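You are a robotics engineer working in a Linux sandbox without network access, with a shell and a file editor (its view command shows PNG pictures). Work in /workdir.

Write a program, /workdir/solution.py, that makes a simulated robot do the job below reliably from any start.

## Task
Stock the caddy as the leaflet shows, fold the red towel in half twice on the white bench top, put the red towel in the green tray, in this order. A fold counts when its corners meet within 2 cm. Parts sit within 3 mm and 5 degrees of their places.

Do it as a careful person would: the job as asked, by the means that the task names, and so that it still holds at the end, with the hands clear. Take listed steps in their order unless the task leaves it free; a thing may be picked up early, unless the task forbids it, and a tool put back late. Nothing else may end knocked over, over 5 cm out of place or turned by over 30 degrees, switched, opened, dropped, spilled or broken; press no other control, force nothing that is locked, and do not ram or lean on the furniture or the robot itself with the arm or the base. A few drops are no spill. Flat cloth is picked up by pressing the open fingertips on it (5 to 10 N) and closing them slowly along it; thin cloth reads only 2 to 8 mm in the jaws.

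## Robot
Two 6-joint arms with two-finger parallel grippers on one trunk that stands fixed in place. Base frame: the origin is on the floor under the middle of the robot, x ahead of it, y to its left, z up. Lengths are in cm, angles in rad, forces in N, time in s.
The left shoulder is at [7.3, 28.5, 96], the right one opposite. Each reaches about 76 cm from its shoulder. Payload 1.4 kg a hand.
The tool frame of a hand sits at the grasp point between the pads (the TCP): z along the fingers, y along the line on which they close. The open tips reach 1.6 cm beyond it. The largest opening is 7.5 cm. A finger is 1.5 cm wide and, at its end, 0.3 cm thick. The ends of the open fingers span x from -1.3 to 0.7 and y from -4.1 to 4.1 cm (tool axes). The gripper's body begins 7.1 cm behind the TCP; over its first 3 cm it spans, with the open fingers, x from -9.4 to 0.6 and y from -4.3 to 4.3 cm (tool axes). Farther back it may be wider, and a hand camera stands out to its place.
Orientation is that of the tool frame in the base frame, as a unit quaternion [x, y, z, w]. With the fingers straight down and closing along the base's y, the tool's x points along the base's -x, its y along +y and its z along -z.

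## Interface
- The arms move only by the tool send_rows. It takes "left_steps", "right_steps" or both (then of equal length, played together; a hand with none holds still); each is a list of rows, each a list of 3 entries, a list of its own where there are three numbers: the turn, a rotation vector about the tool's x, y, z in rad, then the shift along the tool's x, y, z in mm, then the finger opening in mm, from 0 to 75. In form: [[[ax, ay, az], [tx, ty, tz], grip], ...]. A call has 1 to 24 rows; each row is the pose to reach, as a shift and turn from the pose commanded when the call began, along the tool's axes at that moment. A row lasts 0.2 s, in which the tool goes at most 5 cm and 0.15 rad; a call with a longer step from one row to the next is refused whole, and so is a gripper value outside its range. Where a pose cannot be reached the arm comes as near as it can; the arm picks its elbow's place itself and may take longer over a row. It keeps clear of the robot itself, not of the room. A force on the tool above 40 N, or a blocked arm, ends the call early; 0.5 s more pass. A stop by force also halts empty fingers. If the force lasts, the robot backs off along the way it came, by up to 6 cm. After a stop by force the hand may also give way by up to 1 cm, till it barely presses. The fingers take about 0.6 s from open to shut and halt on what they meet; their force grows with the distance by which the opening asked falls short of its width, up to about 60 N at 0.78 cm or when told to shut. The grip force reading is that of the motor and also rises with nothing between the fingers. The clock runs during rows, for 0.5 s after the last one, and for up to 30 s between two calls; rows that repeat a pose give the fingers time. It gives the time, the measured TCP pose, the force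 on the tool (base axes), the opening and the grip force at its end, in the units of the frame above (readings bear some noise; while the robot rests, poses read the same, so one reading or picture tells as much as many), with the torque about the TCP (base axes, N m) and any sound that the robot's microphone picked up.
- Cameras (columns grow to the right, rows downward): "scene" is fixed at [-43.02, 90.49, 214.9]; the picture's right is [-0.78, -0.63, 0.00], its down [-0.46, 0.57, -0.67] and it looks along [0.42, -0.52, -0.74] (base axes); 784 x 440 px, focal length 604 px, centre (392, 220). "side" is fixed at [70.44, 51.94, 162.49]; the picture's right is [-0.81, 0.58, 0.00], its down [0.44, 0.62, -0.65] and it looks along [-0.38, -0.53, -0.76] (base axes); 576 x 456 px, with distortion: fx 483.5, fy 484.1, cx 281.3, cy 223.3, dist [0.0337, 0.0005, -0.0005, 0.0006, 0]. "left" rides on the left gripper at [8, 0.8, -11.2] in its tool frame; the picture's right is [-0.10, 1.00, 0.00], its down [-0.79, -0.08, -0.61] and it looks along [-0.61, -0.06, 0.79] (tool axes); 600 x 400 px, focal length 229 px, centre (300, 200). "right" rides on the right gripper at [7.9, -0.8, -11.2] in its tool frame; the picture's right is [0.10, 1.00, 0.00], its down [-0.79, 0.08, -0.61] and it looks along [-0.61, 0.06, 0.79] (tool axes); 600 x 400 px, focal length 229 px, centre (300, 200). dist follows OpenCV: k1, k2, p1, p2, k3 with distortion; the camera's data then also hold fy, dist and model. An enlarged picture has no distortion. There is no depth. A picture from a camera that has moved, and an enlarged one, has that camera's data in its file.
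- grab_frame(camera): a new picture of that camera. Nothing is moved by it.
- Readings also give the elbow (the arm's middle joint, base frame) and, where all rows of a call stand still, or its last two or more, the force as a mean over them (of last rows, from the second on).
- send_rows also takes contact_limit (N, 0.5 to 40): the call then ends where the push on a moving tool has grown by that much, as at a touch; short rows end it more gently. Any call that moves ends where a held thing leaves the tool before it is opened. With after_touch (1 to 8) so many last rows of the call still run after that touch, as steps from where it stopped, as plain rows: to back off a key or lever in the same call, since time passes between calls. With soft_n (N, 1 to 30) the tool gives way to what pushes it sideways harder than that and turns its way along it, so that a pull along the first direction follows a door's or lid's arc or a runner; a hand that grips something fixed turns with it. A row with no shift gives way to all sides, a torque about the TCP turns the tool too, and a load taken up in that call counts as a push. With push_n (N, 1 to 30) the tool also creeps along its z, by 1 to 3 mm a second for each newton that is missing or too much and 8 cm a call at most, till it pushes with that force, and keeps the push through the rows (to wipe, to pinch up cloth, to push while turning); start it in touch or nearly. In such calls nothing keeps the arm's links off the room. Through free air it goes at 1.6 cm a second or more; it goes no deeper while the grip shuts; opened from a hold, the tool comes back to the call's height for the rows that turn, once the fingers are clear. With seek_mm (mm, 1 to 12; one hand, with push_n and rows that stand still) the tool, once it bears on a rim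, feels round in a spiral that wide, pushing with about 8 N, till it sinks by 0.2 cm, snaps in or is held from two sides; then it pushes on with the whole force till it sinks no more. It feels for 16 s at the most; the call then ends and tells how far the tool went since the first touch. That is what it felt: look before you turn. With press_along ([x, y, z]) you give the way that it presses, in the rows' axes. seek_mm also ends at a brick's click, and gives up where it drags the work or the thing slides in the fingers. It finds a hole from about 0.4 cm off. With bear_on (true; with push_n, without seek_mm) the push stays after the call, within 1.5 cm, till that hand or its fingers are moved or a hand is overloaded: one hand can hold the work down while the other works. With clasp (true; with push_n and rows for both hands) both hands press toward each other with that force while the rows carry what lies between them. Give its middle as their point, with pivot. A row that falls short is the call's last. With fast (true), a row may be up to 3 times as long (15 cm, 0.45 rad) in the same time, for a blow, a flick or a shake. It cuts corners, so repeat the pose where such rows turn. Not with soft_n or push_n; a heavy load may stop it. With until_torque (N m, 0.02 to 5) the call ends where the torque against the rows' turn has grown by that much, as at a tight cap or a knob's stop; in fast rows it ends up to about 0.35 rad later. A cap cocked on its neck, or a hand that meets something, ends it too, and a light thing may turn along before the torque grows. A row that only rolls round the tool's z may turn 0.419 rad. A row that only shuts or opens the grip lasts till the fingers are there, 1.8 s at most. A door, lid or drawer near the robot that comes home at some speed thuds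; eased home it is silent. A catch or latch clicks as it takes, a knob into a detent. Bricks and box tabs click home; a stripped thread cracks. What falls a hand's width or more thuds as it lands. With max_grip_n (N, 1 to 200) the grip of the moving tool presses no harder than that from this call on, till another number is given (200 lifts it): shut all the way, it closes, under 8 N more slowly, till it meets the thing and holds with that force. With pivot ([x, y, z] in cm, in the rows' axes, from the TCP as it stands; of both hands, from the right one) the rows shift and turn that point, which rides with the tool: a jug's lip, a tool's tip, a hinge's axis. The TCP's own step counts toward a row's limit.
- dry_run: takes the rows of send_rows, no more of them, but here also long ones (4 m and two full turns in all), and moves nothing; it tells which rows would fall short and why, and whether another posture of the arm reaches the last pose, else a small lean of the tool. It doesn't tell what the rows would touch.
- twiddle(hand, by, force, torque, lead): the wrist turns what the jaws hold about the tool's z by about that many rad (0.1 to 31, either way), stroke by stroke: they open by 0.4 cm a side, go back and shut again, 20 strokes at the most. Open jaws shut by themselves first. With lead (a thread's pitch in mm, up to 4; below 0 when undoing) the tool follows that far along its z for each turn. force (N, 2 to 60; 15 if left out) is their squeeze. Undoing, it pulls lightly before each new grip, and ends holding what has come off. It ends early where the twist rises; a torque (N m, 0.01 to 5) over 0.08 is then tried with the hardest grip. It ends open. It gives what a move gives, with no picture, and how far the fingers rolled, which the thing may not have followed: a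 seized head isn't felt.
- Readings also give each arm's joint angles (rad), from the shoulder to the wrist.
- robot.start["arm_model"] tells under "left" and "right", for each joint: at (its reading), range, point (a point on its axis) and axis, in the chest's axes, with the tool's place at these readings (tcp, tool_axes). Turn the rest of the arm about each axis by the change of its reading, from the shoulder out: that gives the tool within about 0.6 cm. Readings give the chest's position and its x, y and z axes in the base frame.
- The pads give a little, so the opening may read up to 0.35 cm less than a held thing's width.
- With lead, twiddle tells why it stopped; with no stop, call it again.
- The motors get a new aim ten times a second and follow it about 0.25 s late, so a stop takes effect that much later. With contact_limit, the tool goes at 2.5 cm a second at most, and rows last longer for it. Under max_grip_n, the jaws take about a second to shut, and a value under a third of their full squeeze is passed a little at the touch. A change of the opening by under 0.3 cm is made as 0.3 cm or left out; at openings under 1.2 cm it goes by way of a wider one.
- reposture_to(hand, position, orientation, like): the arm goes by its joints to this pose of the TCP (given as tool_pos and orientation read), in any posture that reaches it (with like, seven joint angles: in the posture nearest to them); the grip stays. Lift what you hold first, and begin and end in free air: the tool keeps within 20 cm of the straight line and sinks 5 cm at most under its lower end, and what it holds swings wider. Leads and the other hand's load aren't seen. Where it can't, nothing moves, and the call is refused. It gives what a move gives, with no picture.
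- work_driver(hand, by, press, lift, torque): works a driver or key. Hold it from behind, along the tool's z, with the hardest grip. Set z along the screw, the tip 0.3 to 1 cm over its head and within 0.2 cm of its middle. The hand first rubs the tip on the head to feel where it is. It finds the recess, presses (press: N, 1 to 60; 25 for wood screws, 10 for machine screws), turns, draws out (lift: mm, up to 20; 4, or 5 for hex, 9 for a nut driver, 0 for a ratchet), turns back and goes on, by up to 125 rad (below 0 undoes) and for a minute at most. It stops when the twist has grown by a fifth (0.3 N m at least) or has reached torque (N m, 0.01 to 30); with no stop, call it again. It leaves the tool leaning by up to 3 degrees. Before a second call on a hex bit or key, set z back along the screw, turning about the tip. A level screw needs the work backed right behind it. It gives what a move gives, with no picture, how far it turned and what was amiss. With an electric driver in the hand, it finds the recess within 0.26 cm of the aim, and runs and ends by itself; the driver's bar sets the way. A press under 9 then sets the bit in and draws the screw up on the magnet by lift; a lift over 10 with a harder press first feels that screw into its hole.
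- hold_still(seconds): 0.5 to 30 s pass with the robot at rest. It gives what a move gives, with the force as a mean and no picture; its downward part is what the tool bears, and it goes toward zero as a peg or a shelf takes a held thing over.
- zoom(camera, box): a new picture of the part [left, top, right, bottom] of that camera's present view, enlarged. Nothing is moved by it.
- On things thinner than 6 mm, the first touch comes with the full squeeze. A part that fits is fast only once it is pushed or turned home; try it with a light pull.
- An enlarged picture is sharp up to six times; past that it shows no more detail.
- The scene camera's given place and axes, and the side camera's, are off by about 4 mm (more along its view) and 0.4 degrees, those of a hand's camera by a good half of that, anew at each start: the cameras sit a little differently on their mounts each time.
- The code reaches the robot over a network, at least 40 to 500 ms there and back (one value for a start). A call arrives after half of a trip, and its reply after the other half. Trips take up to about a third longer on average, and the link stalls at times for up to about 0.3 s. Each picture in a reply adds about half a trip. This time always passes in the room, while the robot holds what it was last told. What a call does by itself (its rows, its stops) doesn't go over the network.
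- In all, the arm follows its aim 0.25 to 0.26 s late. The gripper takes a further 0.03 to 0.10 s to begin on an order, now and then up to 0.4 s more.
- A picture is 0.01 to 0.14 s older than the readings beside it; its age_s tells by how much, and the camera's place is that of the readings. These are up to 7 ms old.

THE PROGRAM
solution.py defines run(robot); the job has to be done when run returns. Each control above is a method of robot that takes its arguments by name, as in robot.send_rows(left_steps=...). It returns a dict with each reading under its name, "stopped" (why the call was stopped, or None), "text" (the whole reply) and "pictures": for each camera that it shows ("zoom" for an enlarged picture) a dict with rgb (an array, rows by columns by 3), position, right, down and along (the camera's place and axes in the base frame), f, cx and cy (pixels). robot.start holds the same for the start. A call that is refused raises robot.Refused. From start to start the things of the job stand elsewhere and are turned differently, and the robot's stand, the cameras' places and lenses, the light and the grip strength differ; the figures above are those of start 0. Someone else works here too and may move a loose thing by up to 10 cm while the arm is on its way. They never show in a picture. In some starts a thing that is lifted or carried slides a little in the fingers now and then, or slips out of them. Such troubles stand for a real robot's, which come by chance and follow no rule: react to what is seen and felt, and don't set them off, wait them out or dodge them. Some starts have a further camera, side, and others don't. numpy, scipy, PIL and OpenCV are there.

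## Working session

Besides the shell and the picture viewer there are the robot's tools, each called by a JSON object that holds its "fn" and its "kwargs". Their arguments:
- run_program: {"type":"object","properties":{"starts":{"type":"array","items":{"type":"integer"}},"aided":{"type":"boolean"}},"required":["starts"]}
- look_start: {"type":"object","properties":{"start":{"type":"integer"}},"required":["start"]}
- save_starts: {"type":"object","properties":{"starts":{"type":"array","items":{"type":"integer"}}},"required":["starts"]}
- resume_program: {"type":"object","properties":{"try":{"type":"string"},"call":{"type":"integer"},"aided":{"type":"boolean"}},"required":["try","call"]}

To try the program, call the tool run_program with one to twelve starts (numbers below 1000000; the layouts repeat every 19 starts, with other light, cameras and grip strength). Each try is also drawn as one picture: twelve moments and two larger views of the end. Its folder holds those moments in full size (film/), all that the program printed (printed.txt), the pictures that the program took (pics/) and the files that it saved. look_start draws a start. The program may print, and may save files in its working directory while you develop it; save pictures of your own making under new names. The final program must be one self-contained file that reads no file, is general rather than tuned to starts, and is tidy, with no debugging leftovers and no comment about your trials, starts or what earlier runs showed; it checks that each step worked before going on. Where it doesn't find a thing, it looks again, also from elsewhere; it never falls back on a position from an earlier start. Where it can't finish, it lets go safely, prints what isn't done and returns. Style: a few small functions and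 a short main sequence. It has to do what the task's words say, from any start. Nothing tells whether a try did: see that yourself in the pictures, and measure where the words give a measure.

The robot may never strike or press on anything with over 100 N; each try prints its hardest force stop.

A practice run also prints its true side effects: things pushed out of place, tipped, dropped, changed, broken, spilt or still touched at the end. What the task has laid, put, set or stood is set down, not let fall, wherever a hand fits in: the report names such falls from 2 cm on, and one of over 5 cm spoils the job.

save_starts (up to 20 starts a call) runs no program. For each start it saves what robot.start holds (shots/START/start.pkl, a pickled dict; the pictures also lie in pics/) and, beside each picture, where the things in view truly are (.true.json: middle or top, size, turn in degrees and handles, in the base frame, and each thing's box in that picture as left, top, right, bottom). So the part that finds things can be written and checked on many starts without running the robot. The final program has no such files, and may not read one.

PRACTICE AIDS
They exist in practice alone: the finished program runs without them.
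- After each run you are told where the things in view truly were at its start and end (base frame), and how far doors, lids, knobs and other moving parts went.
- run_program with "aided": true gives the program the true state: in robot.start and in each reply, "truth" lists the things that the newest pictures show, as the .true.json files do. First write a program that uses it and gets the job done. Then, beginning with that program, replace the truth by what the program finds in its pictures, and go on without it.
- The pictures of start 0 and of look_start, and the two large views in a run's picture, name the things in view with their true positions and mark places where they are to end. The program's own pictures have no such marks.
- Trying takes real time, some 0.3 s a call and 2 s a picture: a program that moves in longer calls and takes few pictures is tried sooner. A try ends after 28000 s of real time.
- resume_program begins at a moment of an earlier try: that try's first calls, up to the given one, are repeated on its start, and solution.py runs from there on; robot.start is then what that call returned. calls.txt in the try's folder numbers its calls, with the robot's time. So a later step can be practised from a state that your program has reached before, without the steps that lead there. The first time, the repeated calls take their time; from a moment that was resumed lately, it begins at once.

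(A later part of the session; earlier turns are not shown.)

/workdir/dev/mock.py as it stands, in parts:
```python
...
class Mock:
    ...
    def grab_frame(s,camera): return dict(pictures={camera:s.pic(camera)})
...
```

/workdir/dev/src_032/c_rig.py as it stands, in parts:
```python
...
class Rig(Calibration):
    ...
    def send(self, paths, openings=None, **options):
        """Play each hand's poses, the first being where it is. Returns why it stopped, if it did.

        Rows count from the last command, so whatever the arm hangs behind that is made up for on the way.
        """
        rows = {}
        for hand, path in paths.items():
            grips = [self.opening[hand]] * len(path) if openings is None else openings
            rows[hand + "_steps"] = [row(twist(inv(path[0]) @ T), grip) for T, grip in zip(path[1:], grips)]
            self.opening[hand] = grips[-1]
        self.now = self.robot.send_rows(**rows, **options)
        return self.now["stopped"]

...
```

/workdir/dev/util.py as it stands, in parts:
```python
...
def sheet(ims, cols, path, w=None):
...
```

```bash
cd /workdir/dev; cat x5.py xlog.py e12.py wr.py dig.sh build.sh; sed -n 300,356p ../runs/032_start239/calls.txt | tr '\n' ';' | sed 's/send_rows/sr/g'
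```

```text
def variant(i): return dict(ALLOWANCE=[(-0.6,0.0),(-0.6,-0.35)][i%2])


# ---- development only
import pickle, time, os, traceback
np.set_printoptions(precision=2, suppress=True, linewidth=200)
_Rig = Rig
class Rig(_Rig):
    def __init__(s, robot):
        _Rig.__init__(s, robot); s.n = 0; s.tag = ''; s.t0 = time.time(); s.truth = robot.start.get('truth', []); s.extra = {}
    def view(s, camera, picture):
        v = _Rig.view(s, camera, picture)
        p = dict(picture); p['rgb'] = None
        with open('views.pkl', 'ab') as f:
            pickle.dump(dict(n=s.n, tag=s.tag, cam=camera, pic=p, png=cv2.imencode('.png', picture['rgb'])[1], T=v.T, white=v.white, errors=s.errors.copy(), doubt=s.doubt.copy(), mounts=s.mounts,
                             now={k: x for k, x in s.now.items() if k not in ('pictures', 'arm_model')}, truth=s.now.get('truth'), extra=dict(s.extra), at={h: s.at(h) for h in SIDE}), f)
        s.n += 1
        return v
    def send(s, paths, openings=None, **o):
        r = _Rig.send(s, paths, openings, **o)
        if r: s.say('STOP', r[:110])
        for l in s.now['text'].split('\n'):
            if 'out of reach' in l or 'sound' in l or 'heard' in l: s.say('NOTE', l[:5], l[-110:], s.tag)
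        if getattr(s,'trace',None): s.traced.append(s.trace())
        return r
    def say(s, *a):
        with open('log.txt','a') as f: print(f"[{s.now['t']:.0f} {time.time()-s.t0:.0f} p{s.n}]", *a, file=f)
def tcorn(rig):
    t=[t for t in rig.now.get('truth') or [] if t['name']=='red towel']
    if t: rig.tw=t[0]
    return apply(rig.off,rig.tw['own_corners']) if hasattr(rig,'tw') else np.zeros((4,3))
def spread_of(C): return max(norm((a-b)[:2]) for a in C for b in C)
def rel(C): return ' '.join('(%.1f %.1f %.1f)'%(*(c-C.mean(0))[:2],c[2]-74) for c in C)
def report(rig,tag):
    C=tcorn(rig);rig.say(tag,'w',rig.width('left'),rig.width('right'),' | '.join(' '.join('%.1f'%v for v in c) for c in C),getattr(rig,'tw',{}).get('lies_open'),getattr(rig,'tw',{}).get('top_z'),'tips',*[tips(rig,h).round(1) for h in SIDE if rig.opening[h]<7.4]);return C
def stage(fn):
    f=globals()[fn]
    def g(rig,*a,**k):
        rig.tag=fn;rig.say('>',fn)
        try: r=f(rig,*a,**k)
        except Failed as e: report(rig,'FAIL %s %s'%(fn,e));raise
        C=report(rig,'<'+fn);rig.tag='after '+fn
        if fn=='fold_open': rig.say('F1',rig.var,(C[1]-C[0]).round(1),(C[2]-C[3]).round(1));zooms(rig,C,'zoom1')
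        if fn=='fold_strip': rig.say('F2 %.1f'%spread_of(C),rel(C),'dT',(C[2:].mean(0)-C[:2].mean(0))[:2])
        if fn=='lay_in_tray': rig.say('END %.1f'%spread_of(C),rel(C),'K',C.mean(0)[:2]-rig.trayc)
        return r
    globals()[fn]=g
def zooms(rig,C,tag): pass
for fn in ('spread','fetch','fold_open','fold_strip','lay_in_tray'): stage(fn)
def _ft(r,rig,middle):
    C=tcorn(rig);rig.say('SEE area %.0f'%r.area,r.size,'yaw %.1f'%r.yaw,r.middle,r.whole,'flat',lies_flat(r,1.2),[round(float(norm(r.corners(1)[h]-r.corners(-1)[h])),1) for h in SIDE],'far',*[r.far_corner(s)[0]-C[k,:2] for s,k in((1,1),(-1,2))])
wrap('find_towel',None,_ft)
wrap('find_tray',None,lambda r,rig:rig.say('TRAY',r.middle-rig.trayc,r.size,round(r.yaw,1),r.whole))
wrap('bench_edge',_tag('edge'),lambda r,rig,y:rig.say('EDGE',round(r,1),round(rig.B[0]-37.5,1)))
def _pb(rig,spots,*a):
    C=report(rig,'  prepinch')
    if rig.tag=='spread': rig.say('  aim',[round(float(np.degrees(np.arcsin(-rig.at(h)[2,0])))) for h in spots],*[(int(k),v[0]-C[k,:2]) for v in spots.values() for k in [norm(C[:,:2]-v[0],axis=1).argmin()]])
    elif rig.tag=='fold_open': rig.say('  aim',*[round(float((spots[h][0]-C[k,:2])@unit(np.array([1,-1])*(C[1]-C[2])[[1,0]])),2) for h,k in(('left',1),('right',2))])
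wrap('pinch',_pb,lambda r,rig,*a:report(rig,'  pinched'))
wrap('nip',lambda rig,hand,edge,inward,*a:rig.say('  nip',edge,inward,'rel',edge-tcorn(rig)[:,:2][2]),lambda r,rig,*a:report(rig,'  nipped'))
def _cb(r,rig,stages,speed):
    if speed!=5 and speed!=15: report(rig,'  carried')
wrap('carry',None,_cb)
def _p0(rig,poses,depth): rig.trace=lambda:' '.join('%.1f/%.0f'%(tips(rig,h)[2]-74,rig.borne(h)) for h in poses);rig.traced=[]
def _p1(r,rig,poses,depth): rig.trace=None;rig.say('  press',*poses,' | '.join(rig.traced[1:]))
wrap('press',_p0,_p1)
def _cal(r,rig):
    s=layout(rig.robot);i=ST.index(s) if s in ST else s
    rig.var=variant(i);globals().update(rig.var)
    rig.off=rig.caddy()@inv(standing(np.add(TAB[s]['B'],[-8.5,-37.5]),0,77));rig.say('layout',s,rig.var,rig.off[:2,3])
    rig.B=apply(rig.off,[*TAB[s]['B'],74])[:2];rig.trayc=rig.B+[-17,36]
wrap('calibrate',_tag('cal'),_cal)
def _st(r,rig): rig.say('STOCKED');rig.extra=dict(off=rig.off);rig.tag='start'
wrap('stock_caddy',None,_st)
wrap('withdraw',lambda rig:rig.say('DONE'))
ST=[18,2,1,5,10,9,13,16,17,7,0,15]
def variant(i): return dict(early=[0,55,70][i%3])

KIND={'horn':'signal horn','lotion':'sun lotion bottle','spray':'sting spray can','teal':'lesson wax block','grey':'lesson wax block'}
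def true_rel(rig,name):
    "true centre of the nearest such item, relative to its seat's centre, in the true caddy frame"
    tr=rig.now.get('truth') or [];c=[t for t in tr if t['name']=='lesson caddy' and 'centre' in t]
    if c: rig.tc=standing(c[0]['centre'],c[0]['yaw']+90,77)
    c=[t for t in tr if t['name']==KIND.get(name,'face zinc stick')]
    if not c or not hasattr(rig,'tc'): return None
    f=lambda t:apply(inv(rig.tc),t['centre'])-[*POCKETS[name][:2],height(name)/2]
    t=min(c,key=lambda t:norm(f(t)[:2]));return f(t),t['tilt']
def wrap(fn,before=None,after=None):
    f=globals()[fn]
    def g(*a,**k):
        if before: before(*a,**k)
        r=f(*a,**k)
        if after: after(r,*a,**k)
        return r
    globals()[fn]=g
def _tag(t):
    def b(rig,name=None,*a,**k): rig.tag=t;rig.extra['name']=name if isinstance(name,str) else None
    return b
wrap('survey',_tag('survey'),lambda r,rig,names:rig.say('survey',{k:v[:2,3].round(1).tolist() for k,v in r.items()}))
def _tk(rig,name,things): rig.tag='take';rig.extra=dict(name=name,things=dict(things))
wrap('take',_tk,lambda r,rig,name,things:rig.say('take',name,r is not None,rig.width('right'),rig.now['right_gripper_force'],'moved',(things[name]-rig.extra['things'][name])[:2,3],'tilt',round(np.degrees(np.arcsin(-rig.at('right')[2,0])))))
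def _sb(rig,held,filled): rig.tag='sight';rig.extra.update(name=held.name,item=held.pose,first=held.first,filled=list(filled))
def _sa(r,rig,held,filled):
    if not r: return rig.say('  sight NO CADDY')
    name=held.name;I=inv(seat(rig,name,0))@held.at();t=true_rel(rig,name)
    rig.say('  sight',name,'foot',foot(rig,held),'dheld',(held.pose-held.first)[:3,3],round(angle_between(held.pose,held.first),1),'err',t and apply(I,UP*height(name)/2)-UP*height(name)/2-t[0],'tilt',round(np.degrees(np.arccos(min(I[2,2],1))),1),t and t[1])
wrap('sight',_sb,_sa)
def _lb(rig,held,aim,*a): rig.trace=lambda:foot(rig,held);rig.traced=[];rig.how='tip %s'%a[0] if a else 'low'
def _la(r,rig,held): rig.trace=None;rig.say('  lower',r,held.name,rig.how,getattr(rig,'inj',None),' '.join(str(v) for v in rig.traced[-3:]),'true',true_rel(rig,held.name));rig.inj=None
wrap('lower_in',_lb);wrap('tip_in',_lb);wrap('push_home',None,_la)
wrap('is_seated',_tag('seated'),lambda r,rig,name:rig.say('  seated',r,true_rel(rig,name)))
wrap('refind_caddy',lambda rig,*a:rig.say('REFIND'))

wrap('look_again',None,lambda r,rig,name,T:rig.say('LOOKAGAIN',name,None if r is None else (r-T)[:2,3]))
wrap('put_down',lambda rig,name,T:rig.say('PUTDOWN',name,T[:3,3],T[:3,2]))
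wrap('stand_up',lambda rig,name,things:(setattr(rig,'tag','standup'),rig.say('STANDUP',name,middle_of(things[name]),round(heading(things[name][:,2])))))
wrap('close_on',None,lambda r,rig,name,g,top:rig.tag=='standup' and rig.say('  close_on',r,rig.width('right'),g[:3,3],g[:3,2],(rig.at('right')-g)[:3,3],round(angle_between(g,rig.at('right')),1)))

_slip=Held.slip
def _sl(s,view):
    r=_slip(s,view);x=twist(r)
    if norm(x*[10,10,10,1,1,1])>.25: s.rig.say('  SLID',s.name,x)
    return r
Held.slip=_sl
_mv=Rig.move
def _m(s,*a,**k):
    r=_mv(s,*a,**k)
    if r and 'blocked' in r: s.say('BLOCKED',s.tag,traceback.extract_stack()[-2].name,traceback.extract_stack()[-3].name)
    return r
Rig.move=_m
for d in /workdir/runs/$1_*; do echo -n "== ${d##*start} "; grep -E "\] (layout|F1|F2|R |END|FAIL|> )" $d/log.txt | sed -E 's/^\[[^]]*\] //; s/ w [0-9.]+ [0-9.]+ .*//; s/F1 \{.*\}/F1/; s/layout ([0-9]+) (.*)\[.*/L\1 \2/; s/; the commanded.*//' | cut -c1-120 | awk '/^> /{printf "%s ", $2; next}{print}'; done
#!/bin/bash
# build.sh [extra dev files...]
cd /workdir; cat src/[a-y]_*.py "$@" > solution.py; python3 -m py_compile solution.py && wc -l solution.py
300 393.9 s sr;301 395.0 s sr;302 401.9 s sr;303 402.8 s sr;304 404.3 s sr;305 406.3 s sr;306 409.0 s sr;307 410.7 s sr;308 410.9 s grab_frame;309 412.3 s sr;310 413.6 s sr;311 414.7 s sr;312 415.6 s sr;313 416.4 s sr;314 423.1 s sr;315 424.0 s sr;316 425.5 s sr;317 429.4 s sr;318 434.9 s sr;319 438.2 s sr;320 439.7 s sr;321 441.2 s sr;322 443.5 s sr;323 445.0 s sr;324 445.1 s grab_frame;325 445.4 s grab_frame;326 446.5 s sr;327 446.7 s grab_frame;328 447.0 s grab_frame;329 450.4 s sr;330 452.1 s sr;331 452.3 s grab_frame;332 452.6 s grab_frame;333 454.4 s hold_still;334 454.5 s grab_frame;335 455.9 s sr;336 457.2 s sr;337 458.3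 s sr;338 459.2 s sr;339 460.1 s sr;340 461.0 s sr;341 464.2 s sr;342 465.1 s sr;343 466.7 s sr;344 469.6 s sr;345 475.1 s sr;346 476.6 s sr;347 478.3 s sr;348 480.6 s sr;349 483.5 s sr;350 483.7 s grab_frame;351 484.0 s grab_frame;352 486.3 s sr;353 486.4 s grab_frame;354 489.3 s sr;355 490.5 s sr;356 491.6 s sr;
```

```bash
cd /workdir; cp solution.py dev/solution_032.py; cat > solution.py <<'E'
import numpy as np
from PIL import Image
def run(robot):
    r=robot.grab_frame(camera='scene')
    for t in r.get('truth') or []:
        if 'towel' in t['name']: print({k:v for k,v in t.items() if k!='box'})
    for h in ('left','right'):
        r=robot.grab_frame(camera=h)
E
```

```text
(no output)
```

{"fn": "resume_program", "kwargs": {"try": "032_start239", "call": 351, "aided": true}}

```text
start 239: the program ran to its end; ended at 485 s after 3 calls; force stops 0; side effects: none; picture: runs/033_start239/film.png
truly, at the start (base frame, cm): signal horn middle [51.3, -61.4, 80.2], turned 124.0 degrees; sun lotion bottle middle [44.9, -54.1, 80.0], turned -95.0 degrees; sting spray can middle [38.9, -37.5, 79.4], turned -65.0 degrees; lesson wax block middle [30.8, -56.2, 76.7], turned 23.0 degrees; lesson wax block middle [31.0, -40.0, 76.7], turned 87.0 degrees; face zinc stick middle [31.1, -29.6, 77.5], turned 55.0 degrees; face zinc stick middle [37.1, -17.5, 77.5], turned -105.0 degrees; face zinc stick middle [35.8, -45.1, 77.5], turned -19.0 degrees; face zinc stick middle [33.7, -10.9, 77.5], turned 12.0 degrees; red towel middle [45.1, 5.7, 75.9], its own corners [[33.2, 9.0, 74.3], [47.9, 10.5, 74.3], [59.9, 5.8, 76.2], [37.1, -9.3, 74.3]], 35% lying open; white bench top top [61.6, 2.0, 74.0], turned -90.0 degrees; green tray top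 [44.6, 38.0, 74.4], turned -90.0 degrees; lesson caddy middle [53.1, -35.5, 75.5], turned -90.0 degrees
truly, at the end (base frame, cm): signal horn middle [59.1, -28.6, 81.0], turned 147.0 degrees; sun lotion bottle middle [59.2, -35.6, 80.8], turned -76.0 degrees; sting spray can middle [59.2, -42.6, 80.2], turned -66.0 degrees; lesson wax block middle [52.9, -30.4, 77.5], turned -90.0 degrees; lesson wax block middle [52.8, -40.6, 77.5], turned -90.0 degrees; face zinc stick middle [47.2, -27.3, 78.3], turned 104.0 degrees; face zinc stick middle [47.2, -32.7, 78.3], turned -75.0 degrees; face zinc stick middle [47.2, -38.3, 78.3], turned -60.0 degrees; face zinc stick middle [47.2, -43.6, 78.3], turned -38.0 degrees; red towel middle [37.8, 4.0, 74.6], its own corners [[42.1, 24.9, 74.3], [45.6, 24.6, 74.4], [45.1, -16.5, 74.6], [44.6, -16.9, 74.4]], 53% lying open; white bench top top [61.6, 2.0, 74.0], turned -90.0 degrees; green tray top [44.6, 38.0, 74.4], turned -90.0 degrees; green tray middle [44.6, 38.0, 76.0], turned -90.0 degrees; lesson caddy middle [53.1, -35.5, 75.5], turned -90.0 degrees
{'name': 'red towel', 'centre': [37.8, 4.0, 74.6], 'corners': [[29.3, 24.1, 75.1], [30.8, -16.7, 76.1], [45.1, -16.5, 74.6], [45.6, 24.6, 74.4]], 'top_z': 76.1, 'own_corners': [[42.1, 24.9, 74.3], [45.6, 24.6, 74.4], [45.1, -16.5, 74.6], [44.6, -16.9, 74.4]], 'lies_open': 0.53}
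```

{"fn": "resume_program", "kwargs": {"try": "032_start239", "call": 334, "aided": true}}

```text
start 239: the program ran to its end; ended at 455 s after 3 calls; force stops 0; side effects: none; picture: runs/034_start239/film.png
truly, at the start (base frame, cm): signal horn middle [51.3, -61.4, 80.2], turned 124.0 degrees; sun lotion bottle middle [44.9, -54.1, 80.0], turned -95.0 degrees; sting spray can middle [38.9, -37.5, 79.4], turned -65.0 degrees; lesson wax block middle [30.8, -56.2, 76.7], turned 23.0 degrees; lesson wax block middle [31.0, -40.0, 76.7], turned 87.0 degrees; face zinc stick middle [31.1, -29.6, 77.5], turned 55.0 degrees; face zinc stick middle [37.1, -17.5, 77.5], turned -105.0 degrees; face zinc stick middle [35.8, -45.1, 77.5], turned -19.0 degrees; face zinc stick middle [33.7, -10.9, 77.5], turned 12.0 degrees; red towel middle [45.1, 5.7, 75.9], its own corners [[33.2, 9.0, 74.3], [47.9, 10.5, 74.3], [59.9, 5.8, 76.2], [37.1, -9.3, 74.3]], 35% lying open; white bench top top [61.6, 2.0, 74.0], turned -90.0 degrees; green tray top [44.6, 38.0, 74.4], turned -90.0 degrees; lesson caddy middle [53.1, -35.5, 75.5], turned -90.0 degrees
truly, at the end (base frame, cm): signal horn middle [59.1, -28.6, 81.0], turned 147.0 degrees; sun lotion bottle middle [59.2, -35.6, 80.8], turned -76.0 degrees; sting spray can middle [59.2, -42.6, 80.2], turned -66.0 degrees; lesson wax block middle [52.9, -30.4, 77.5], turned -90.0 degrees; lesson wax block middle [52.8, -40.6, 77.5], turned -90.0 degrees; face zinc stick middle [47.2, -27.3, 78.3], turned 104.0 degrees; face zinc stick middle [47.2, -32.7, 78.3], turned -75.0 degrees; face zinc stick middle [47.2, -38.3, 78.3], turned -60.0 degrees; face zinc stick middle [47.2, -43.6, 78.3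], turned -38.0 degrees; red towel middle [41.8, 0.7, 74.3], its own corners [[26.9, 20.8, 74.9], [56.0, 21.2, 74.7], [54.8, -20.5, 74.3], [26.0, -19.0, 74.3]], 96% lying open; white bench top top [61.6, 2.0, 74.0], turned -90.0 degrees; green tray top [44.6, 38.0, 74.4], turned -90.0 degrees; green tray middle [44.6, 38.0, 76.0], turned -90.0 degrees; lesson caddy middle [53.1, -35.5, 75.5], turned -90.0 degrees; leaflet middle [80.3, -33.5, 87.3], turned -75.0 degrees
{'name': 'red towel', 'centre': [41.8, 0.7, 74.3], 'corners': [[26.9, 20.8, 74.9], [26.0, -19.0, 74.3], [54.8, -20.5, 74.3], [56.0, 21.2, 74.7]], 'top_z': 75.2, 'own_corners': [[26.9, 20.8, 74.9], [56.0, 21.2, 74.7], [54.8, -20.5, 74.3], [26.0, -19.0, 74.3]], 'lies_open': 0.96}
```

```bash
cd /workdir; cp dev/solution_032.py solution.py; ls runs/032_start239/pics | tail -40 | tr '\n' ' '; ls runs/033_start239/pics runs/034_start239/pics; cat dev/pv.py
```

```text
335_right.json 335_right.png 349_left.json 349_left.png 366_left.json 366_left.png 367_right.json 367_right.png 369_left.json 369_left.png 370_right.json 370_right.png 374_left.json 374_left.png 375_right.json 375_right.png 377_right.json 377_right.png 394_left.json 394_left.png 395_right.json 395_right.png 397_right.json 397_right.png 408_right.json 408_right.png 415_left.json 415_left.png 416_right.json 416_right.png 418_left.json 418_left.png 420_left.json 420_left.png 422_left.json 422_left.png 424_left.json 424_left.png 445_left.json 445_left.png runs/033_start239/pics:
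396_right.json
396_right.png
397_scene.json
397_scene.png
398_left.json
398_left.png
399_right.json
399_right.png

runs/034_start239/pics:
378_right.json
378_right.png
379_scene.json
379_scene.png
380_left.json
380_left.png
381_right.json
381_right.png
import sys,glob,cv2,numpy as np
from util import sheet
ims=[]
for run in sys.argv[1].split(','):
    F=sorted(glob.glob(f'/workdir/runs/{run}/pics/*.png'))
    for f in eval('F['+sys.argv[2]+']'):
        i=cv2.cvtColor(cv2.imread(f),cv2.COLOR_BGR2RGB);H=int(sys.argv[4]);i=cv2.resize(i,(int(i.shape[1]*H/i.shape[0]),H),interpolation=cv2.INTER_AREA);cv2.putText(i,run[-3:]+' '+f.split('/')[-1],(5,16),0,.5,(255,255,0),1);ims.append(i)
sheet(ims,int(sys.argv[3]),'/workdir/v/a.png')
```

```bash
cd /workdir/dev; python3 - <<'E'
import cv2,numpy as np
from util import sheet
R='/workdir/runs/'
fs=['032_start239/pics/369_left.png','032_start239/pics/370_right.png','032_start239/pics/374_left.png','032_start239/pics/377_right.png','032_start239/pics/394_left.png','032_start239/pics/395_right.png']
ims=[cv2.resize(cv2.cvtColor(cv2.imread(R+f),cv2.COLOR_BGR2RGB),None,fx=1.3,fy=1.3) for f in fs]
sheet(ims,2,'/workdir/v/a.png')
E
```

```text
(no output)
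```

View /workdir/v/a.png

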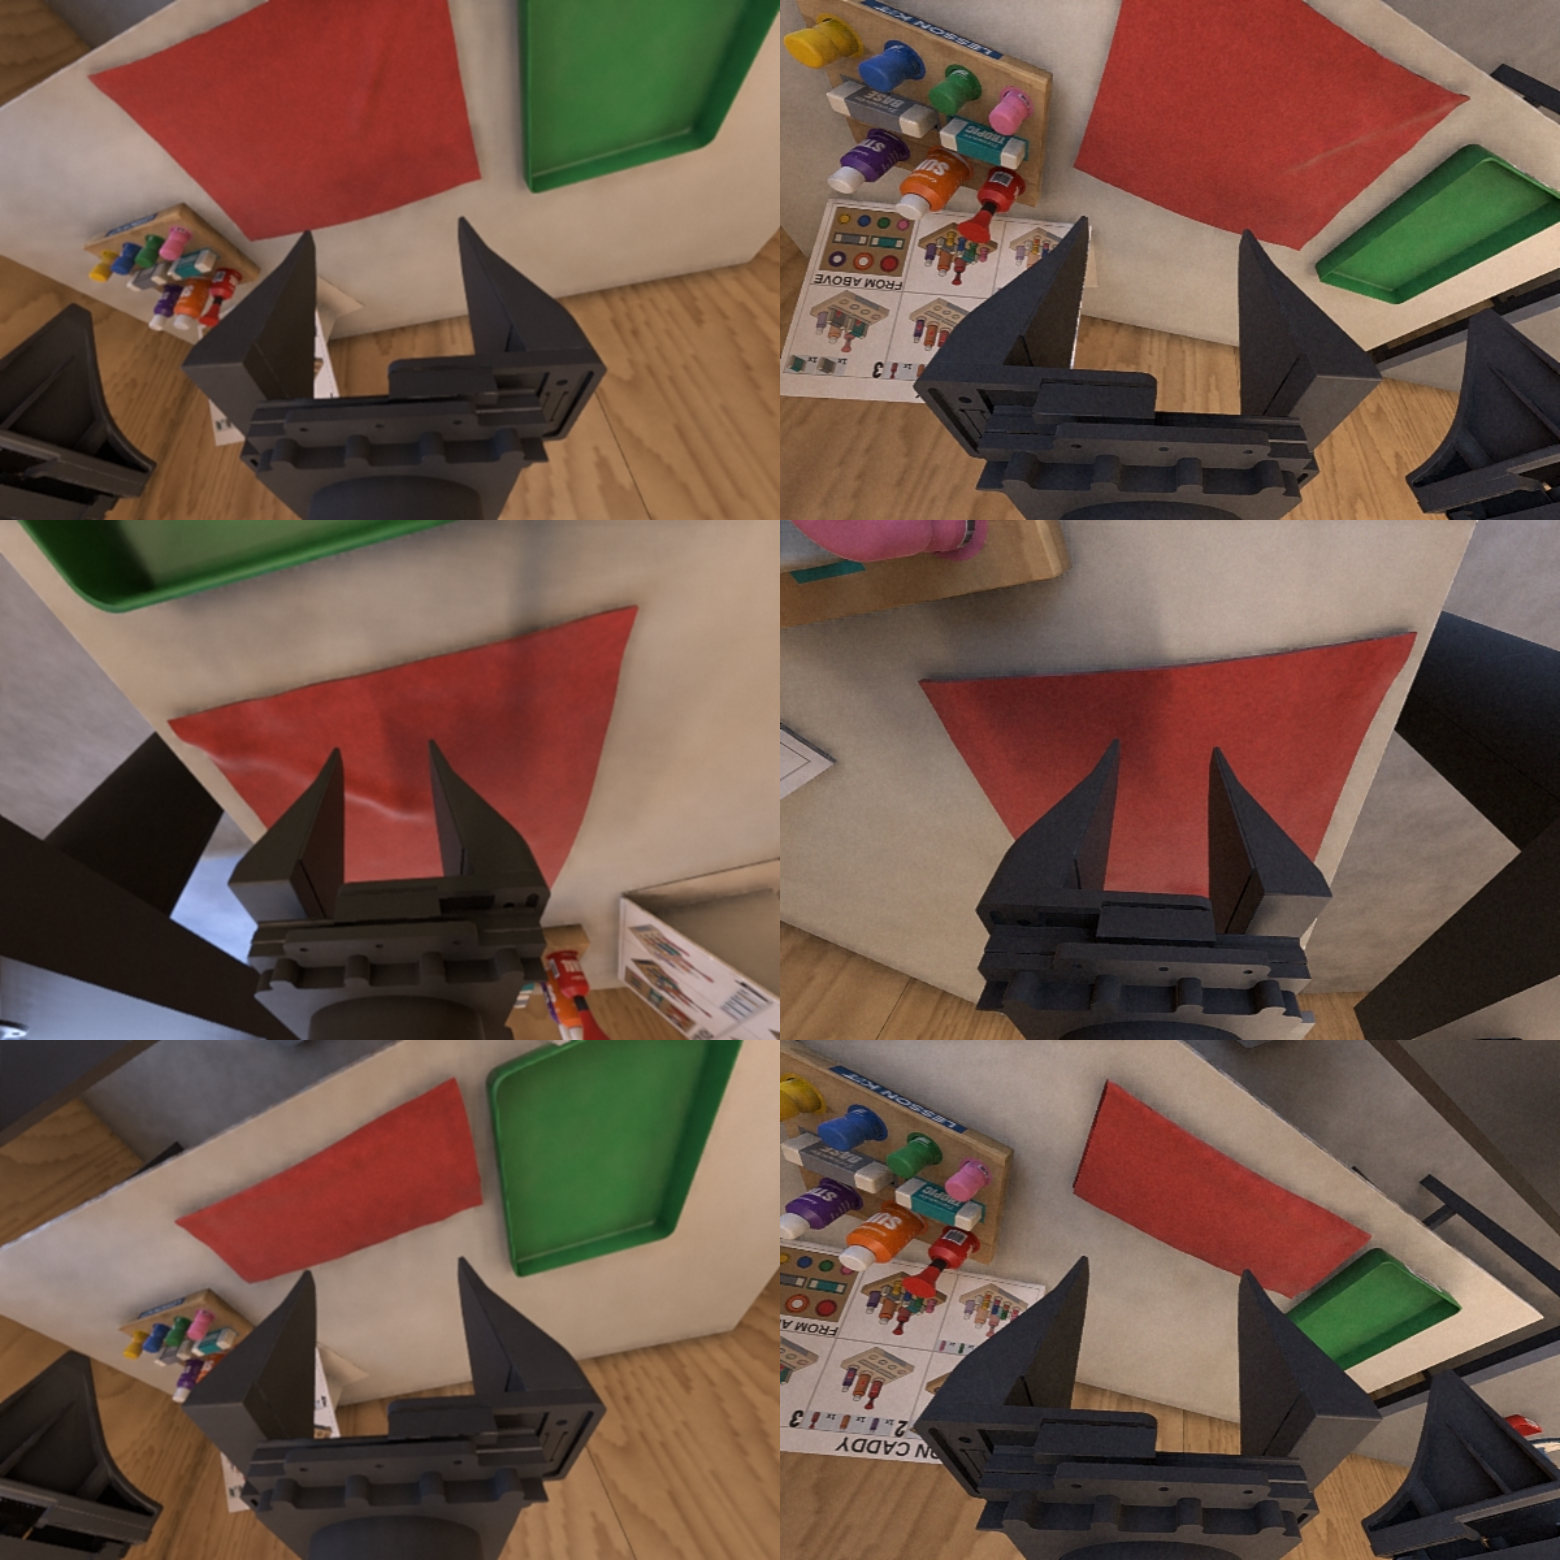

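```bash
cd /workdir/dev; for r in 025 026 027 028 029 030 031; do echo "#### $r $(ls -d ../runs/${r}_* | wc -l) $(ls ../runs/${r}_*/views.pkl 2>/dev/null | wc -l)"; done; cat vw.py; cat q44.py | head -50; for r in 029 030; do ./dig.sh $r | cut -c1-230; done
```

```text
#### 025 1 1
#### 026 1 1
#### 027 1 1
#### 028 12 12
#### 029 12 12
#### 030 12 12
#### 031 6 6
from lib import *
import sys
def views(run):
    out=[]
    with open(glob.glob(f'/workdir/runs/{run}')[0]+'/views.pkl','rb') as f:
        while True:
            try: out.append(pickle.load(f))
            except EOFError: return out
def img(e): return cv2.imdecode(e['png'],1)
def mkview(e):
    v=View(e['cam'],dict(e['pic'],rgb=img(e)),e['T'],e['white'])
    if e['cam'] in SIDE: v.hide_hand(inv(e['mounts'][e['cam']]),e['now'][e['cam']+'_width'])
    return v
def tile(i,label,H=300):
    h,w=i.shape[:2]
    if w>1.5*h: i=i[:,(w-int(1.5*h))//2:][:,:int(1.5*h)]
    i=cv2.resize(i,(int(i.shape[1]*H/h),H),interpolation=cv2.INTER_AREA).copy();cv2.putText(i,label,(5,16),0,.5,(255,255,0),1);return i
if __name__=='__main__':
    ims=[]
    for run in sys.argv[1].split(','):
        for e in views(run):
            n,tag,cam=e['n'],e['tag'],e['cam'];name=e['extra'].get('name')
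            if eval(sys.argv[2]): ims.append(tile(img(e),f"{run.split('t')[-1]}:{n} {cam} {tag}",int(sys.argv[4]) if len(sys.argv)>4 else 260))
    sheet(ims,int(sys.argv[3]) if len(sys.argv)>3 else 4,'/workdir/v/a.png');print(len(ims))
import glob,re,sys,numpy as np
def nums(s): return [float(x) for x in re.findall(r'-?\d+\.?\d*',s)]
rows=[]
for d in sorted(sum([glob.glob(f'/workdir/runs/{r}_*') for r in sys.argv[1].split(',')],[])):
    try: L=[re.sub(r'^\[[^]]*\] ','',l.rstrip()) for l in open(d+'/log.txt')]
    except: continue
    for i in [i for i,l in enumerate(L) if l.startswith('> fold_open')]:
        j=next((k for k in range(i,len(L)) if L[k].startswith('F1')),None)
        if j is None: continue
        S=L[i:j+1]
        try:
            pre=next(l for l in S if l.startswith('  prepinch'));post=next(l for l in S if l.startswith('  pinched'));aim=nums(next(l for l in S if l.startswith('  aim')))
        except StopIteration: continue
        f=nums(S[-1].split('}')[-1]);sk=re.search(r"skew': (\d+)",S[-1]);sk=int(sk.group(1)) if sk else 0
        C=np.array(nums(pre.split(' w ')[1])[2:14]).reshape(4,3);C2=np.array(nums(post.split(' w ')[1])[2:14]).reshape(4,3);w=nums(post.split(' w ')[1])[:2];T=np.array(nums(post.split('tips')[1])).reshape(2,3)
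        if C[1,0]<C[0,0] or C[1,1]<C[2,1]: continue
        s=f'{d[14:17]} {d[-3:]} sk{sk:2d}'
        for k,((a,b),F) in enumerate(zip(((0,1),(3,2)),(f[0:2],f[3:5]))):
            s+=' | aim %.2f len %.1f mvfar %.1f mvnear %.1f in %.1f w %.2f F %5.1f %4.1f'%(abs(aim[k]),np.linalg.norm(C[a,:2]-C[b,:2]),C2[b,0]-C[b,0],C2[a,0]-C[a,0],abs(T[k,1]-(C[a,1]+C[b,1])/2),w[k],*F)
        print(s)bash: ./dig.sh: Permission denied
bash: ./dig.sh: Permission denied
```

```bash
cd /workdir/dev; for r in 029 030; do bash dig.sh $r | sed -E 's/\{.*\}//; s/ +/ /g' | cut -c1-200; done
```

```text
== 191 L1 
spread fold_open F1 [0.8 0.1 1. ] [0.3 0.4 0.5]
fold_strip F2 1.5 (-0.4 0.1 0.3) (0.4 0.1 1.2) (0.0 0.6 1.9) (-0.1 -0.9 2.3) dT [-0.05 -0.25]
lay_in_tray END 2.5 (0.1 -0.4 0.7) (-0.4 -1.2 0.7) (-0.4 0.5 1.9) (0.6 1.1 4.2) K [-13.31 4.19]
== 192 L2 
spread fold_open F1 [0.5 0.2 1.1] [0.5 0.4 0.3]
fold_strip F2 1.6 (-0.5 -0.1 0.3) (0.1 -0.0 1.0) (0.2 0.9 1.9) (0.2 -0.7 2.2) dT [0.4 0.15]
lay_in_tray END 2.5 (0.7 -1.2 0.7) (-0.3 -0.4 1.0) (-0.8 0.8 1.4) (0.4 0.9 2.1) K [-9.7 6.93]
== 193 L3 
spread fold_open F1 [0.9 0.2 1.1] [0.5 0.5 0.4]
fold_strip F2 1.1 (-0.6 -0.2 0.3) (0.3 0.0 1.1) (0.3 0.4 1.9) (-0.0 -0.3 2.7) dT [0.3 0.15]
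lay_in_tray END 1.9 (0.9 -0.8 0.7) (-0.4 0.1 1.0) (-0.6 0.3 1.9) (0.2 0.3 2.4) K [-10.33 7.29]
== 194 L4 
spread fold_open F1 [0.7 0.4 1.1] [0.8 0.8 0.2]
fold_strip F2 1.1 (-0.4 -0.2 0.3) (0.3 0.1 1.1) (0.4 0.4 1.9) (-0.2 -0.3 2.4) dT [0.15 0.1 ]
lay_in_tray END 1.6 (0.7 -0.8 0.7) (-0.7 0.0 1.0) (-0.2 0.5 2.1) (0.1 0.2 2.7) K [-9.38 7.1 ]
== 196 L6 
spread FAIL spread the fingers hold no cloth
spread fold_open F1 [ 1.1 -0.1 0.9] [0.4 0.5 0.4]
fold_strip F2 1.3 (-0.6 -0.0 0.3) (0.5 -0.1 1.1) (0.1 0.7 2.0) (-0.1 -0.6 2.5) dT [0.05 0.1 ]
lay_in_tray END 2.2 (1.0 -0.7 0.7) (-0.1 0.2 1.2) (-1.2 0.0 1.9) (0.2 0.4 2.8) K [-10.42 6.91]
== 197 L7 
spread fold_open F1 [0.8 0.2 1. ] [0.7 0.3 0.3]
fold_strip F2 1.5 (-0.5 -0.1 0.3) (0.5 0.1 1.1) (0.2 0.7 2.0) (-0.3 -0.7 2.4) dT [-0.05 0. ]
lay_in_tray END 1.9 (0.8 -0.5 0.7) (-0.1 0.4 1.3) (-1.1 -0.0 1.9) (0.3 0.1 2.8) K [-10.12 7.21]
== 198 L8 
spread fold_open F1 [0.7 0.3 0.9] [0.6 0.6 0.1]
fold_strip F2 1.0 (-0.4 -0.0 0.3) (0.4 0.3 1.0) (0.2 0.4 1.9) (-0.2 -0.6 2.3) dT [-0. -0.25]
lay_in_tray END 1.4 (0.3 -0.7 0.7) (-0.7 0.1 1.2) (-0.4 0.3 2.1) (0.7 0.3 2.6) K [-10.52 7.48]
== 201 L11 
spread fold_open F1 [0.6 0.4 1. ] [0.6 0.7 0.2]
fold_strip F2 1.3 (0.0 -0.4 0.3) (0.7 0.1 1.2) (-0.2 0.5 1.8) (-0.6 -0.2 2.3) dT [-0.75 0.3 ]
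lay_in_tray END 2.3 (1.4 -0.8 0.7) (-0.6 0.3 0.9) (-0.6 0.2 1.5) (-0.1 0.2 2.1) K [-11.98 6.34]
== 202 L12 
spread fold_open F1 [1.2 0.2 1.2] [0.4 0.4 0.3]
fold_strip F2 1.4 (-0.7 -0.1 0.3) (0.5 0.1 1.1) (0.1 0.7 2.0) (0.0 -0.7 2.3) dT [0.15 0. ]
lay_in_tray END 2.3 (1.1 -0.7 0.7) (-0.2 0.3 1.1) (-1.1 -0.1 1.8) (0.2 0.4 2.6) K [-9.61 6.88]
== 204 L14 
spread fold_open F1 [ 0.6 -0.1 0.8] [0.5 0.5 0.2]
fold_strip F2 1.4 (-0.2 -0.0 0.4) (0.4 -0.1 1.2) (0.0 0.8 2.0) (-0.3 -0.6 2.3) dT [-0.25 0.15]
lay_in_tray END 2.0 (0.9 -0.5 0.7) (-0.2 0.3 1.2) (-1.1 -0.1 1.9) (0.4 0.3 2.5) K [-9.58 6.94]
== 205 L15 
spread fold_open F1 [1.2 0.3 1. ] [0.6 0.6 0.3]
fold_strip F2 1.4 (-0.7 -0.3 0.3) (0.5 -0.0 0.9) (0.2 0.8 2.0) (-0.1 -0.4 2.7) dT [0.15 0.35]
lay_in_tray END 1.8 (1.0 -0.6 0.7) (-0.5 0.2 1.0) (-0.7 0.1 2.0) (0.1 0.3 2.9) K [-9.28 6.57]
== 207 L17 
spread fold_open F1 [0.6 0.4 0.9] [0.5 0.7 0.2]
fold_strip F2 0.9 (-0.4 -0.2 0.3) (0.2 0.1 1.1) (0.3 0.4 1.9) (-0.0 -0.4 2.4) dT [0.25 0.05]
lay_in_tray END 1.6 (0.6 -0.8 0.7) (-0.6 -0.1 1.1) (-0.4 0.5 2.0) (0.4 0.5 2.6) K [-10.11 7.22]
== 209 L0 
spread fold_open F1 [ 0.7 -0.2 0.9] [0.6 0.5 0.2]
fold_strip F2 1.2 (-0.2 0.3 0.3) (0.6 0.0 1.1) (-0.0 0.5 1.9) (-0.3 -0.7 2.3) dT [-0.3 -0.3]
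lay_in_tray END 1.3 (0.3 -0.4 0.7) (-0.3 0.3 1.3) (-0.6 0.1 2.0) (0.7 0.1 2.5) K [-9.49 8.46]
== 210 L1 
spread fold_open F1 [ 0.7 -0.1 1.1] [0.4 0.4 0.4]
fold_strip F2 1.3 (-0.2 0.3 0.3) (0.5 0.2 1.3) (-0.1 0.2 2.2) (-0.3 -0.8 2.5) dT [-0.35 -0.55]
lay_in_tray END 1.1 (0.2 -0.4 0.7) (-0.5 0.0 1.6) (-0.2 0.0 2.3) (0.6 0.4 2.9) K [-8.62 8.42]
== 211 L2 
spread fold_open F1 [0.6 0.3 1. ] [0.5 0.4 0.3]
fold_strip F2 1.2 (-0.4 0.0 0.3) (0.2 0.3 1.0) (0.1 0.5 2.0) (0.1 -0.7 2.5) dT [ 0.2 -0.3]
lay_in_tray END 1.6 (0.7 -0.9 0.7) (-0.7 -0.2 1.0) (-0.4 0.3 2.1) (0.4 0.7 2.5) K [-10.22 8.44]
== 214 L5 
spread fold_open F1 [0.9 0. 1. ] [0.5 0.5 0.1]
fold_strip F2 1.5 (-0.3 0.2 0.3) (0.7 0.2 1.2) (-0.0 0.4 1.9) (-0.3 -0.9 2.2) dT [-0.35 -0.45]
lay_in_tray END 1.7 (0.8 -0.4 0.7) (-0.7 0.4 1.3) (-0.7 -0.3 2.1) (0.7 0.4 2.4) K [-10.61 7.1 ]
== 216 L7 
spread spread fold_open F1 [0.9 0. 1. ] [0.5 0.5 0.2]
fold_strip F2 2.0 (-0.1 0.5 0.3) (0.8 0.4 1.2) (-0.3 0.0 2.0) (-0.5 -1.0 2.4) dT [-0.8 -0.95]
lay_in_tray END 1.7 (0.4 -0.2 0.7) (-0.9 0.6 1.4) (-0.1 -0.3 2.1) (0.7 -0.2 2.6) K [-9.8 8.15]
== 218 L9 
spread fold_open F1 [1. 0. 1.1] [0.6 0.4 0.2]
fold_strip F2 1.5 (-0.5 -0.0 0.3) (0.5 -0.1 1.1) (0.3 0.8 1.9) (-0.2 -0.6 2.2) dT [0.05 0.15]
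lay_in_tray END 1.9 (0.5 -0.7 0.7) (0.1 0.3 1.3) (-1.1 0.2 1.8) (0.4 0.3 2.5) K [-9.77 7.92]
== 219 L10 
spread fold_open F1 [1. 0.1 1. ] [0.8 0.4 0.2]
fold_strip F2 1.1 (-0.3 -0.2 0.3) (0.7 -0.1 1.1) (0.1 0.6 1.9) (-0.4 -0.4 2.4) dT [-0.35 0.25]
lay_in_tray END 1.4 (0.6 -0.5 0.7) (-0.3 0.4 1.3) (-0.7 0.0 2.0) (0.3 0.0 2.7) K [-9.1 8.33]
== 222 L13 
spread FAIL spread stopped in row 14 (right hand): the held thing left the tool
spread FAIL spread stopped in row 17 (right hand): the held thing left the tool
spread FAIL spread stopped in row 5 (right hand): the held thing left the tool
fetch spread spread fold_open F1 [0.7 0.1 1. ] [0.2 0.1 0.6]
fold_strip F2 1.6 (0.1 -0.2 0.3) (0.8 -0.1 1.1) (-0.4 0.9 1.4) (-0.5 -0.5 2.0) dT [-0.9 0.35]
lay_in_tray END 2.2 (0.9 -0.2 0.7) (0.3 0.6 1.3) (-1.3 -0.4 1.6) (0.2 -0.1 2.3) K [-8.54 8.8 ]
== 224 L15 
spread fold_open F1 [1.1 0.2 1. ] [0.6 0.5 0.2]
fold_strip F2 1.4 (-0.4 0.0 0.3) (0.8 0.2 1.1) (-0.0 0.3 2.0) (-0.4 -0.6 2.4) dT [-0.4 -0.25]
lay_in_tray END 1.5 (0.5 -0.6 0.7) (-0.4 0.5 1.3) (-0.4 0.0 2.1) (0.2 0.1 2.7) K [-8.71 7.84]
== 225 L16 
spread spread fold_open F1 [ 0.8 -0.1 0.9] [0.5 0.4 0.2]
fold_strip F2 1.6 (-0.1 0.3 0.4) (0.7 0.3 1.3) (-0.1 0.4 2.1) (-0.4 -1.0 2.3) dT [-0.5 -0.6]
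lay_in_tray END 1.6 (0.3 -0.4 0.7) (-0.5 0.5 1.4) (-0.6 -0.2 2.2) (0.9 0.1 2.7) K [-9.5 8.61]
== 226 L17 
== 227 L18 
spread FAIL spread the fingers hold no cloth
spread FAIL spread [22. 9.] is out of the left hand's reach
spread FAIL spread [22. 9.] is out of the left hand's reach
fetch spread spread FAIL spread the fingers hold no cloth
spread FAIL spread the fingers hold no cloth
spread spread fold_open F1 [0.9 0.2 0.8] [-0. 0.3 0.6]
fold_strip F2 1.2 (-0.2 0.1 0.3) (0.7 0.3 1.2) (-0.3 0.2 2.0) (-0.1 -0.7 2.7) dT [-0.45 -0.4 ]
lay_in_tray END 1.4 (0.3 -0.7 0.7) (-0.7 0.3 1.3) (-0.4 -0.0 2.1) (0.7 0.4 3.0) K [-9.04 8.94]
```

```bash
cd /workdir/dev; python3 q44.py 028,029,030 | cut -c1-190; cat q30.py | head -40
```

```text
028 171 sk10 | aim 14.47 len 29.0 mvfar -1.4 mvnear 2.0 in 1.8 w 0.37 F   0.5 -0.1 | aim 14.28 len 29.0 mvfar -2.2 mvnear 2.6 in 2.2 w 0.40 F   0.1  0.3
028 172 sk10 | aim 14.41 len 28.7 mvfar -2.7 mvnear 1.6 in 1.2 w 0.41 F  -1.3  1.0 | aim 14.29 len 29.0 mvfar -1.6 mvnear 1.9 in 2.7 w 0.36 F   0.8  1.1
028 176 sk14 | aim 14.09 len 29.1 mvfar -1.5 mvnear 2.1 in 1.8 w 0.39 F   0.7  0.3 | aim 14.32 len 29.4 mvfar -1.7 mvnear 2.1 in 2.0 w 0.35 F   0.8  0.6
028 178 sk14 | aim 13.77 len 29.1 mvfar -2.5 mvnear 1.9 in 1.2 w 0.41 F  -1.2  1.5 | aim 14.30 len 28.8 mvfar -2.6 mvnear 2.4 in 2.5 w 0.38 F  -0.2  1.3
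028 180 sk14 | aim 14.35 len 29.1 mvfar -1.6 mvnear 2.1 in 1.4 w 0.38 F   0.6  0.4 | aim 14.46 len 28.8 mvfar -1.7 mvnear 1.8 in 2.1 w 0.42 F   0.5  0.5
028 181 sk10 | aim 15.22 len 28.7 mvfar -1.7 mvnear 1.5 in 1.5 w 0.39 F   0.6 -0.1 | aim 14.19 len 29.0 mvfar -1.4 mvnear 2.1 in 2.3 w 0.39 F   0.6  0.4
028 184 sk10 | aim 14.22 len 29.4 mvfar -1.3 mvnear 2.5 in 1.5 w 0.38 F   0.4  0.7 | aim 14.29 len 29.2 mvfar -1.4 mvnear 2.2 in 2.5 w 0.38 F   0.6  0.6
028 186 sk14 | aim 13.92 len 29.2 mvfar -2.6 mvnear 1.2 in 1.7 w 0.36 F  -1.8  1.4 | aim 14.07 len 29.3 mvfar -1.9 mvnear 2.3 in 2.2 w 0.36 F   0.8  1.5
028 187 sk14 | aim 14.49 len 27.8 mvfar -2.2 mvnear 0.1 in 0.9 w 0.38 F   0.9  0.3 | aim 14.09 len 29.2 mvfar -1.5 mvnear 2.2 in 2.2 w 0.36 F   0.6  0.6
028 189 sk10 | aim 14.84 len 29.6 mvfar -1.7 mvnear 2.7 in 1.2 w 0.37 F   0.9  0.5 | aim 14.15 len 29.2 mvfar -1.4 mvnear 2.1 in 1.8 w 0.41 F   0.9  0.3
029 191 sk 0 | aim 14.90 len 29.1 mvfar -2.1 mvnear 1.9 in 1.5 w 0.37 F   0.8  0.1 | aim 14.60 len 28.7 mvfar -1.9 mvnear 1.3 in 2.6 w 0.37 F   0.3  0.4
029 192 sk 0 | aim 15.01 len 29.1 mvfar -1.7 mvnear 2.0 in 1.9 w 0.37 F   0.5  0.2 | aim 14.67 len 28.9 mvfar -1.6 mvnear 1.4 in 1.9 w 0.38 F   0.5  0.4
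029 193 sk 0 | aim 14.86 len 28.6 mvfar -1.6 mvnear 1.7 in 2.2 w 0.36 F   0.9  0.2 | aim 14.51 len 29.2 mvfar -1.7 mvnear 2.3 in 2.0 w 0.39 F   0.5  0.5
029 194 sk 0 | aim 14.66 len 29.1 mvfar -1.5 mvnear 2.1 in 2.3 w 0.38 F   0.7  0.4 | aim 14.78 len 28.9 mvfar -1.6 mvnear 2.2 in 2.2 w 0.41 F   0.8  0.8
029 196 sk 0 | aim 14.51 len 28.8 mvfar -1.5 mvnear 1.7 in 2.2 w 0.36 F   1.1 -0.1 | aim 14.29 len 29.1 mvfar -1.4 mvnear 2.3 in 2.4 w 0.41 F   0.4  0.5
029 197 sk 0 | aim 14.91 len 29.0 mvfar -1.8 mvnear 1.9 in 2.1 w 0.35 F   0.8  0.2 | aim 14.53 len 29.2 mvfar -1.5 mvnear 2.5 in 1.9 w 0.35 F   0.7  0.3
029 198 sk 0 | aim 14.55 len 28.9 mvfar -1.7 mvnear 1.8 in 3.0 w 0.39 F   0.7  0.3 | aim 14.71 len 28.8 mvfar -1.6 mvnear 1.8 in 2.1 w 0.39 F   0.6  0.6
029 201 sk 0 | aim 14.34 len 29.3 mvfar -1.8 mvnear 1.8 in 2.1 w 0.37 F   0.6  0.4 | aim 14.79 len 28.9 mvfar -1.7 mvnear 1.9 in 2.2 w 0.37 F   0.6  0.7
029 202 sk 0 | aim 15.27 len 29.3 mvfar -2.1 mvnear 2.3 in 1.7 w 0.40 F   1.2  0.2 | aim 14.62 len 29.4 mvfar -1.7 mvnear 2.2 in 2.2 w 0.40 F   0.4  0.4
029 204 sk 0 | aim 14.62 len 29.3 mvfar -1.4 mvnear 2.0 in 2.0 w 0.41 F   0.6 -0.1 | aim 14.92 len 28.9 mvfar -1.2 mvnear 2.0 in 2.4 w 0.40 F   0.5  0.5
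029 205 sk 0 | aim 14.63 len 29.1 mvfar -1.9 mvnear 1.6 in 2.3 w 0.48 F   1.2  0.3 | aim 14.41 len 29.4 mvfar -2.1 mvnear 1.8 in 2.0 w 0.38 F   0.6  0.6
029 207 sk 0 | aim 14.36 len 29.3 mvfar -1.6 mvnear 2.1 in 2.1 w 0.37 F   0.6  0.4 | aim 14.50 len 28.9 mvfar -1.9 mvnear 1.8 in 2.2 w 0.41 F   0.5  0.7
030 209 sk 0 | aim 14.74 len 28.9 mvfar -1.9 mvnear 1.4 in 2.2 w 0.36 F   0.7 -0.2 | aim 14.71 len 29.0 mvfar -2.1 mvnear 1.2 in 2.1 w 0.45 F   0.6  0.5
030 210 sk 0 | aim 14.74 len 28.6 mvfar -1.4 mvnear 1.6 in 1.5 w 0.38 F   0.7 -0.1 | aim 14.68 len 28.7 mvfar -2.1 mvnear 1.0 in 2.6 w 0.38 F   0.4  0.4
030 211 sk 0 | aim 14.81 len 28.9 mvfar -1.9 mvnear 1.5 in 2.6 w 0.40 F   0.6  0.3 | aim 14.47 len 28.9 mvfar -1.5 mvnear 1.6 in 2.5 w 0.40 F   0.5  0.4
030 214 sk 0 | aim 14.14 len 28.7 mvfar -1.4 mvnear 1.7 in 2.1 w 0.38 F   0.9  0.0 | aim 14.78 len 28.9 mvfar -1.9 mvnear 1.3 in 2.2 w 0.42 F   0.5  0.5
030 216 sk 0 | aim 14.66 len 28.9 mvfar -2.1 mvnear 1.2 in 1.8 w 0.46 F   0.9  0.0 | aim 14.69 len 29.2 mvfar -1.9 mvnear 1.9 in 2.3 w 0.38 F   0.5  0.5
030 218 sk 0 | aim 14.83 len 28.7 mvfar -1.4 mvnear 1.5 in 2.2 w 0.36 F   1.0  0.0 | aim 14.55 len 29.0 mvfar -1.1 mvnear 2.2 in 2.0 w 0.38 F   0.6  0.4
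030 219 sk 0 | aim 14.98 len 28.7 mvfar -1.9 mvnear 1.7 in 2.8 w 0.38 F   1.0  0.1 | aim 14.68 len 28.9 mvfar -1.8 mvnear 2.0 in 2.4 w 0.38 F   0.8  0.4
030 222 sk 0 | aim 15.02 len 29.2 mvfar -2.0 mvnear 2.3 in 1.6 w 0.39 F   0.7  0.1 | aim 14.45 len 29.4 mvfar -1.5 mvnear 2.3 in 1.5 w 0.39 F   0.2  0.1
030 224 sk 0 | aim 15.29 len 29.0 mvfar -1.3 mvnear 1.7 in 1.6 w 0.36 F   1.1  0.2 | aim 14.65 len 28.8 mvfar -1.1 mvnear 2.2 in 2.7 w 0.36 F   0.6  0.5
030 225 sk 0 | aim 14.35 len 29.2 mvfar -1.4 mvnear 2.1 in 2.1 w 0.37 F   0.8 -0.1 | aim 14.62 len 29.0 mvfar -1.4 mvnear 1.9 in 2.3 w 0.38 F   0.5  0.4
030 227 sk 0 | aim 15.00 len 29.4 mvfar -2.2 mvnear 2.2 in 1.6 w 0.37 F   0.9  0.2 | aim 14.49 len 28.4 mvfar -1.6 mvnear 1.5 in 1.7 w 0.39 F  -0.0  0.3
import glob,re,sys,numpy as np
def nums(s): return [float(x) for x in re.findall(r'-?\d+\.?\d*',s)]
n=0
for d in sorted(sum([glob.glob(f'/workdir/runs/{r}_*') for r in sys.argv[1].split(',')],[])):
    try: L=[re.sub(r'^\[[^]]*\] ','',l.rstrip()) for l in open(d+'/log.txt')]
    except: continue
    I=[i for i,l in enumerate(L) if l.startswith('> spread')]
    out=[]
    for i in I[:1] if len(sys.argv)>2 else I:
        j=next((k for k in range(i+1,len(L)) if L[k].startswith(('<spread','FAIL spread'))),len(L)-1)
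        S=L[i:j+1];see=next((l for l in L[j:] if l.startswith('SEE')),'')
        car=[l for l in S if l.startswith('  carried')]
        aims=[nums(l.split('(',1)[1])[:3] for l in S if l.startswith('  aim') and '(' in l]
        w=nums(car[1].split(' w ')[1])[:2] if len(car)>1 else None
        sp=''
        if len(car)>2:
            t=nums(car[2].split('tips')[1]);c=np.array(nums(car[2].split(' w ')[1])[2:14]).reshape(4,3);sp='span %.1f'%(t[1]-t[4])
        m=re.search(r'flat (\w+) (\[.*?\])',see)
        out.append(f"{[(int(a[0]),round(float(np.hypot(*a[1:])),1)) for a in aims]} w{w} {sp} {'OK' if S[-1].startswith('<') else S[-1][12:45]} {m.group(1)[0]+m.group(2) if m else ''}")
    for o in out: print(d[14:17],d.split('start')[1],int(d.split('start')[1])%19,o)
```

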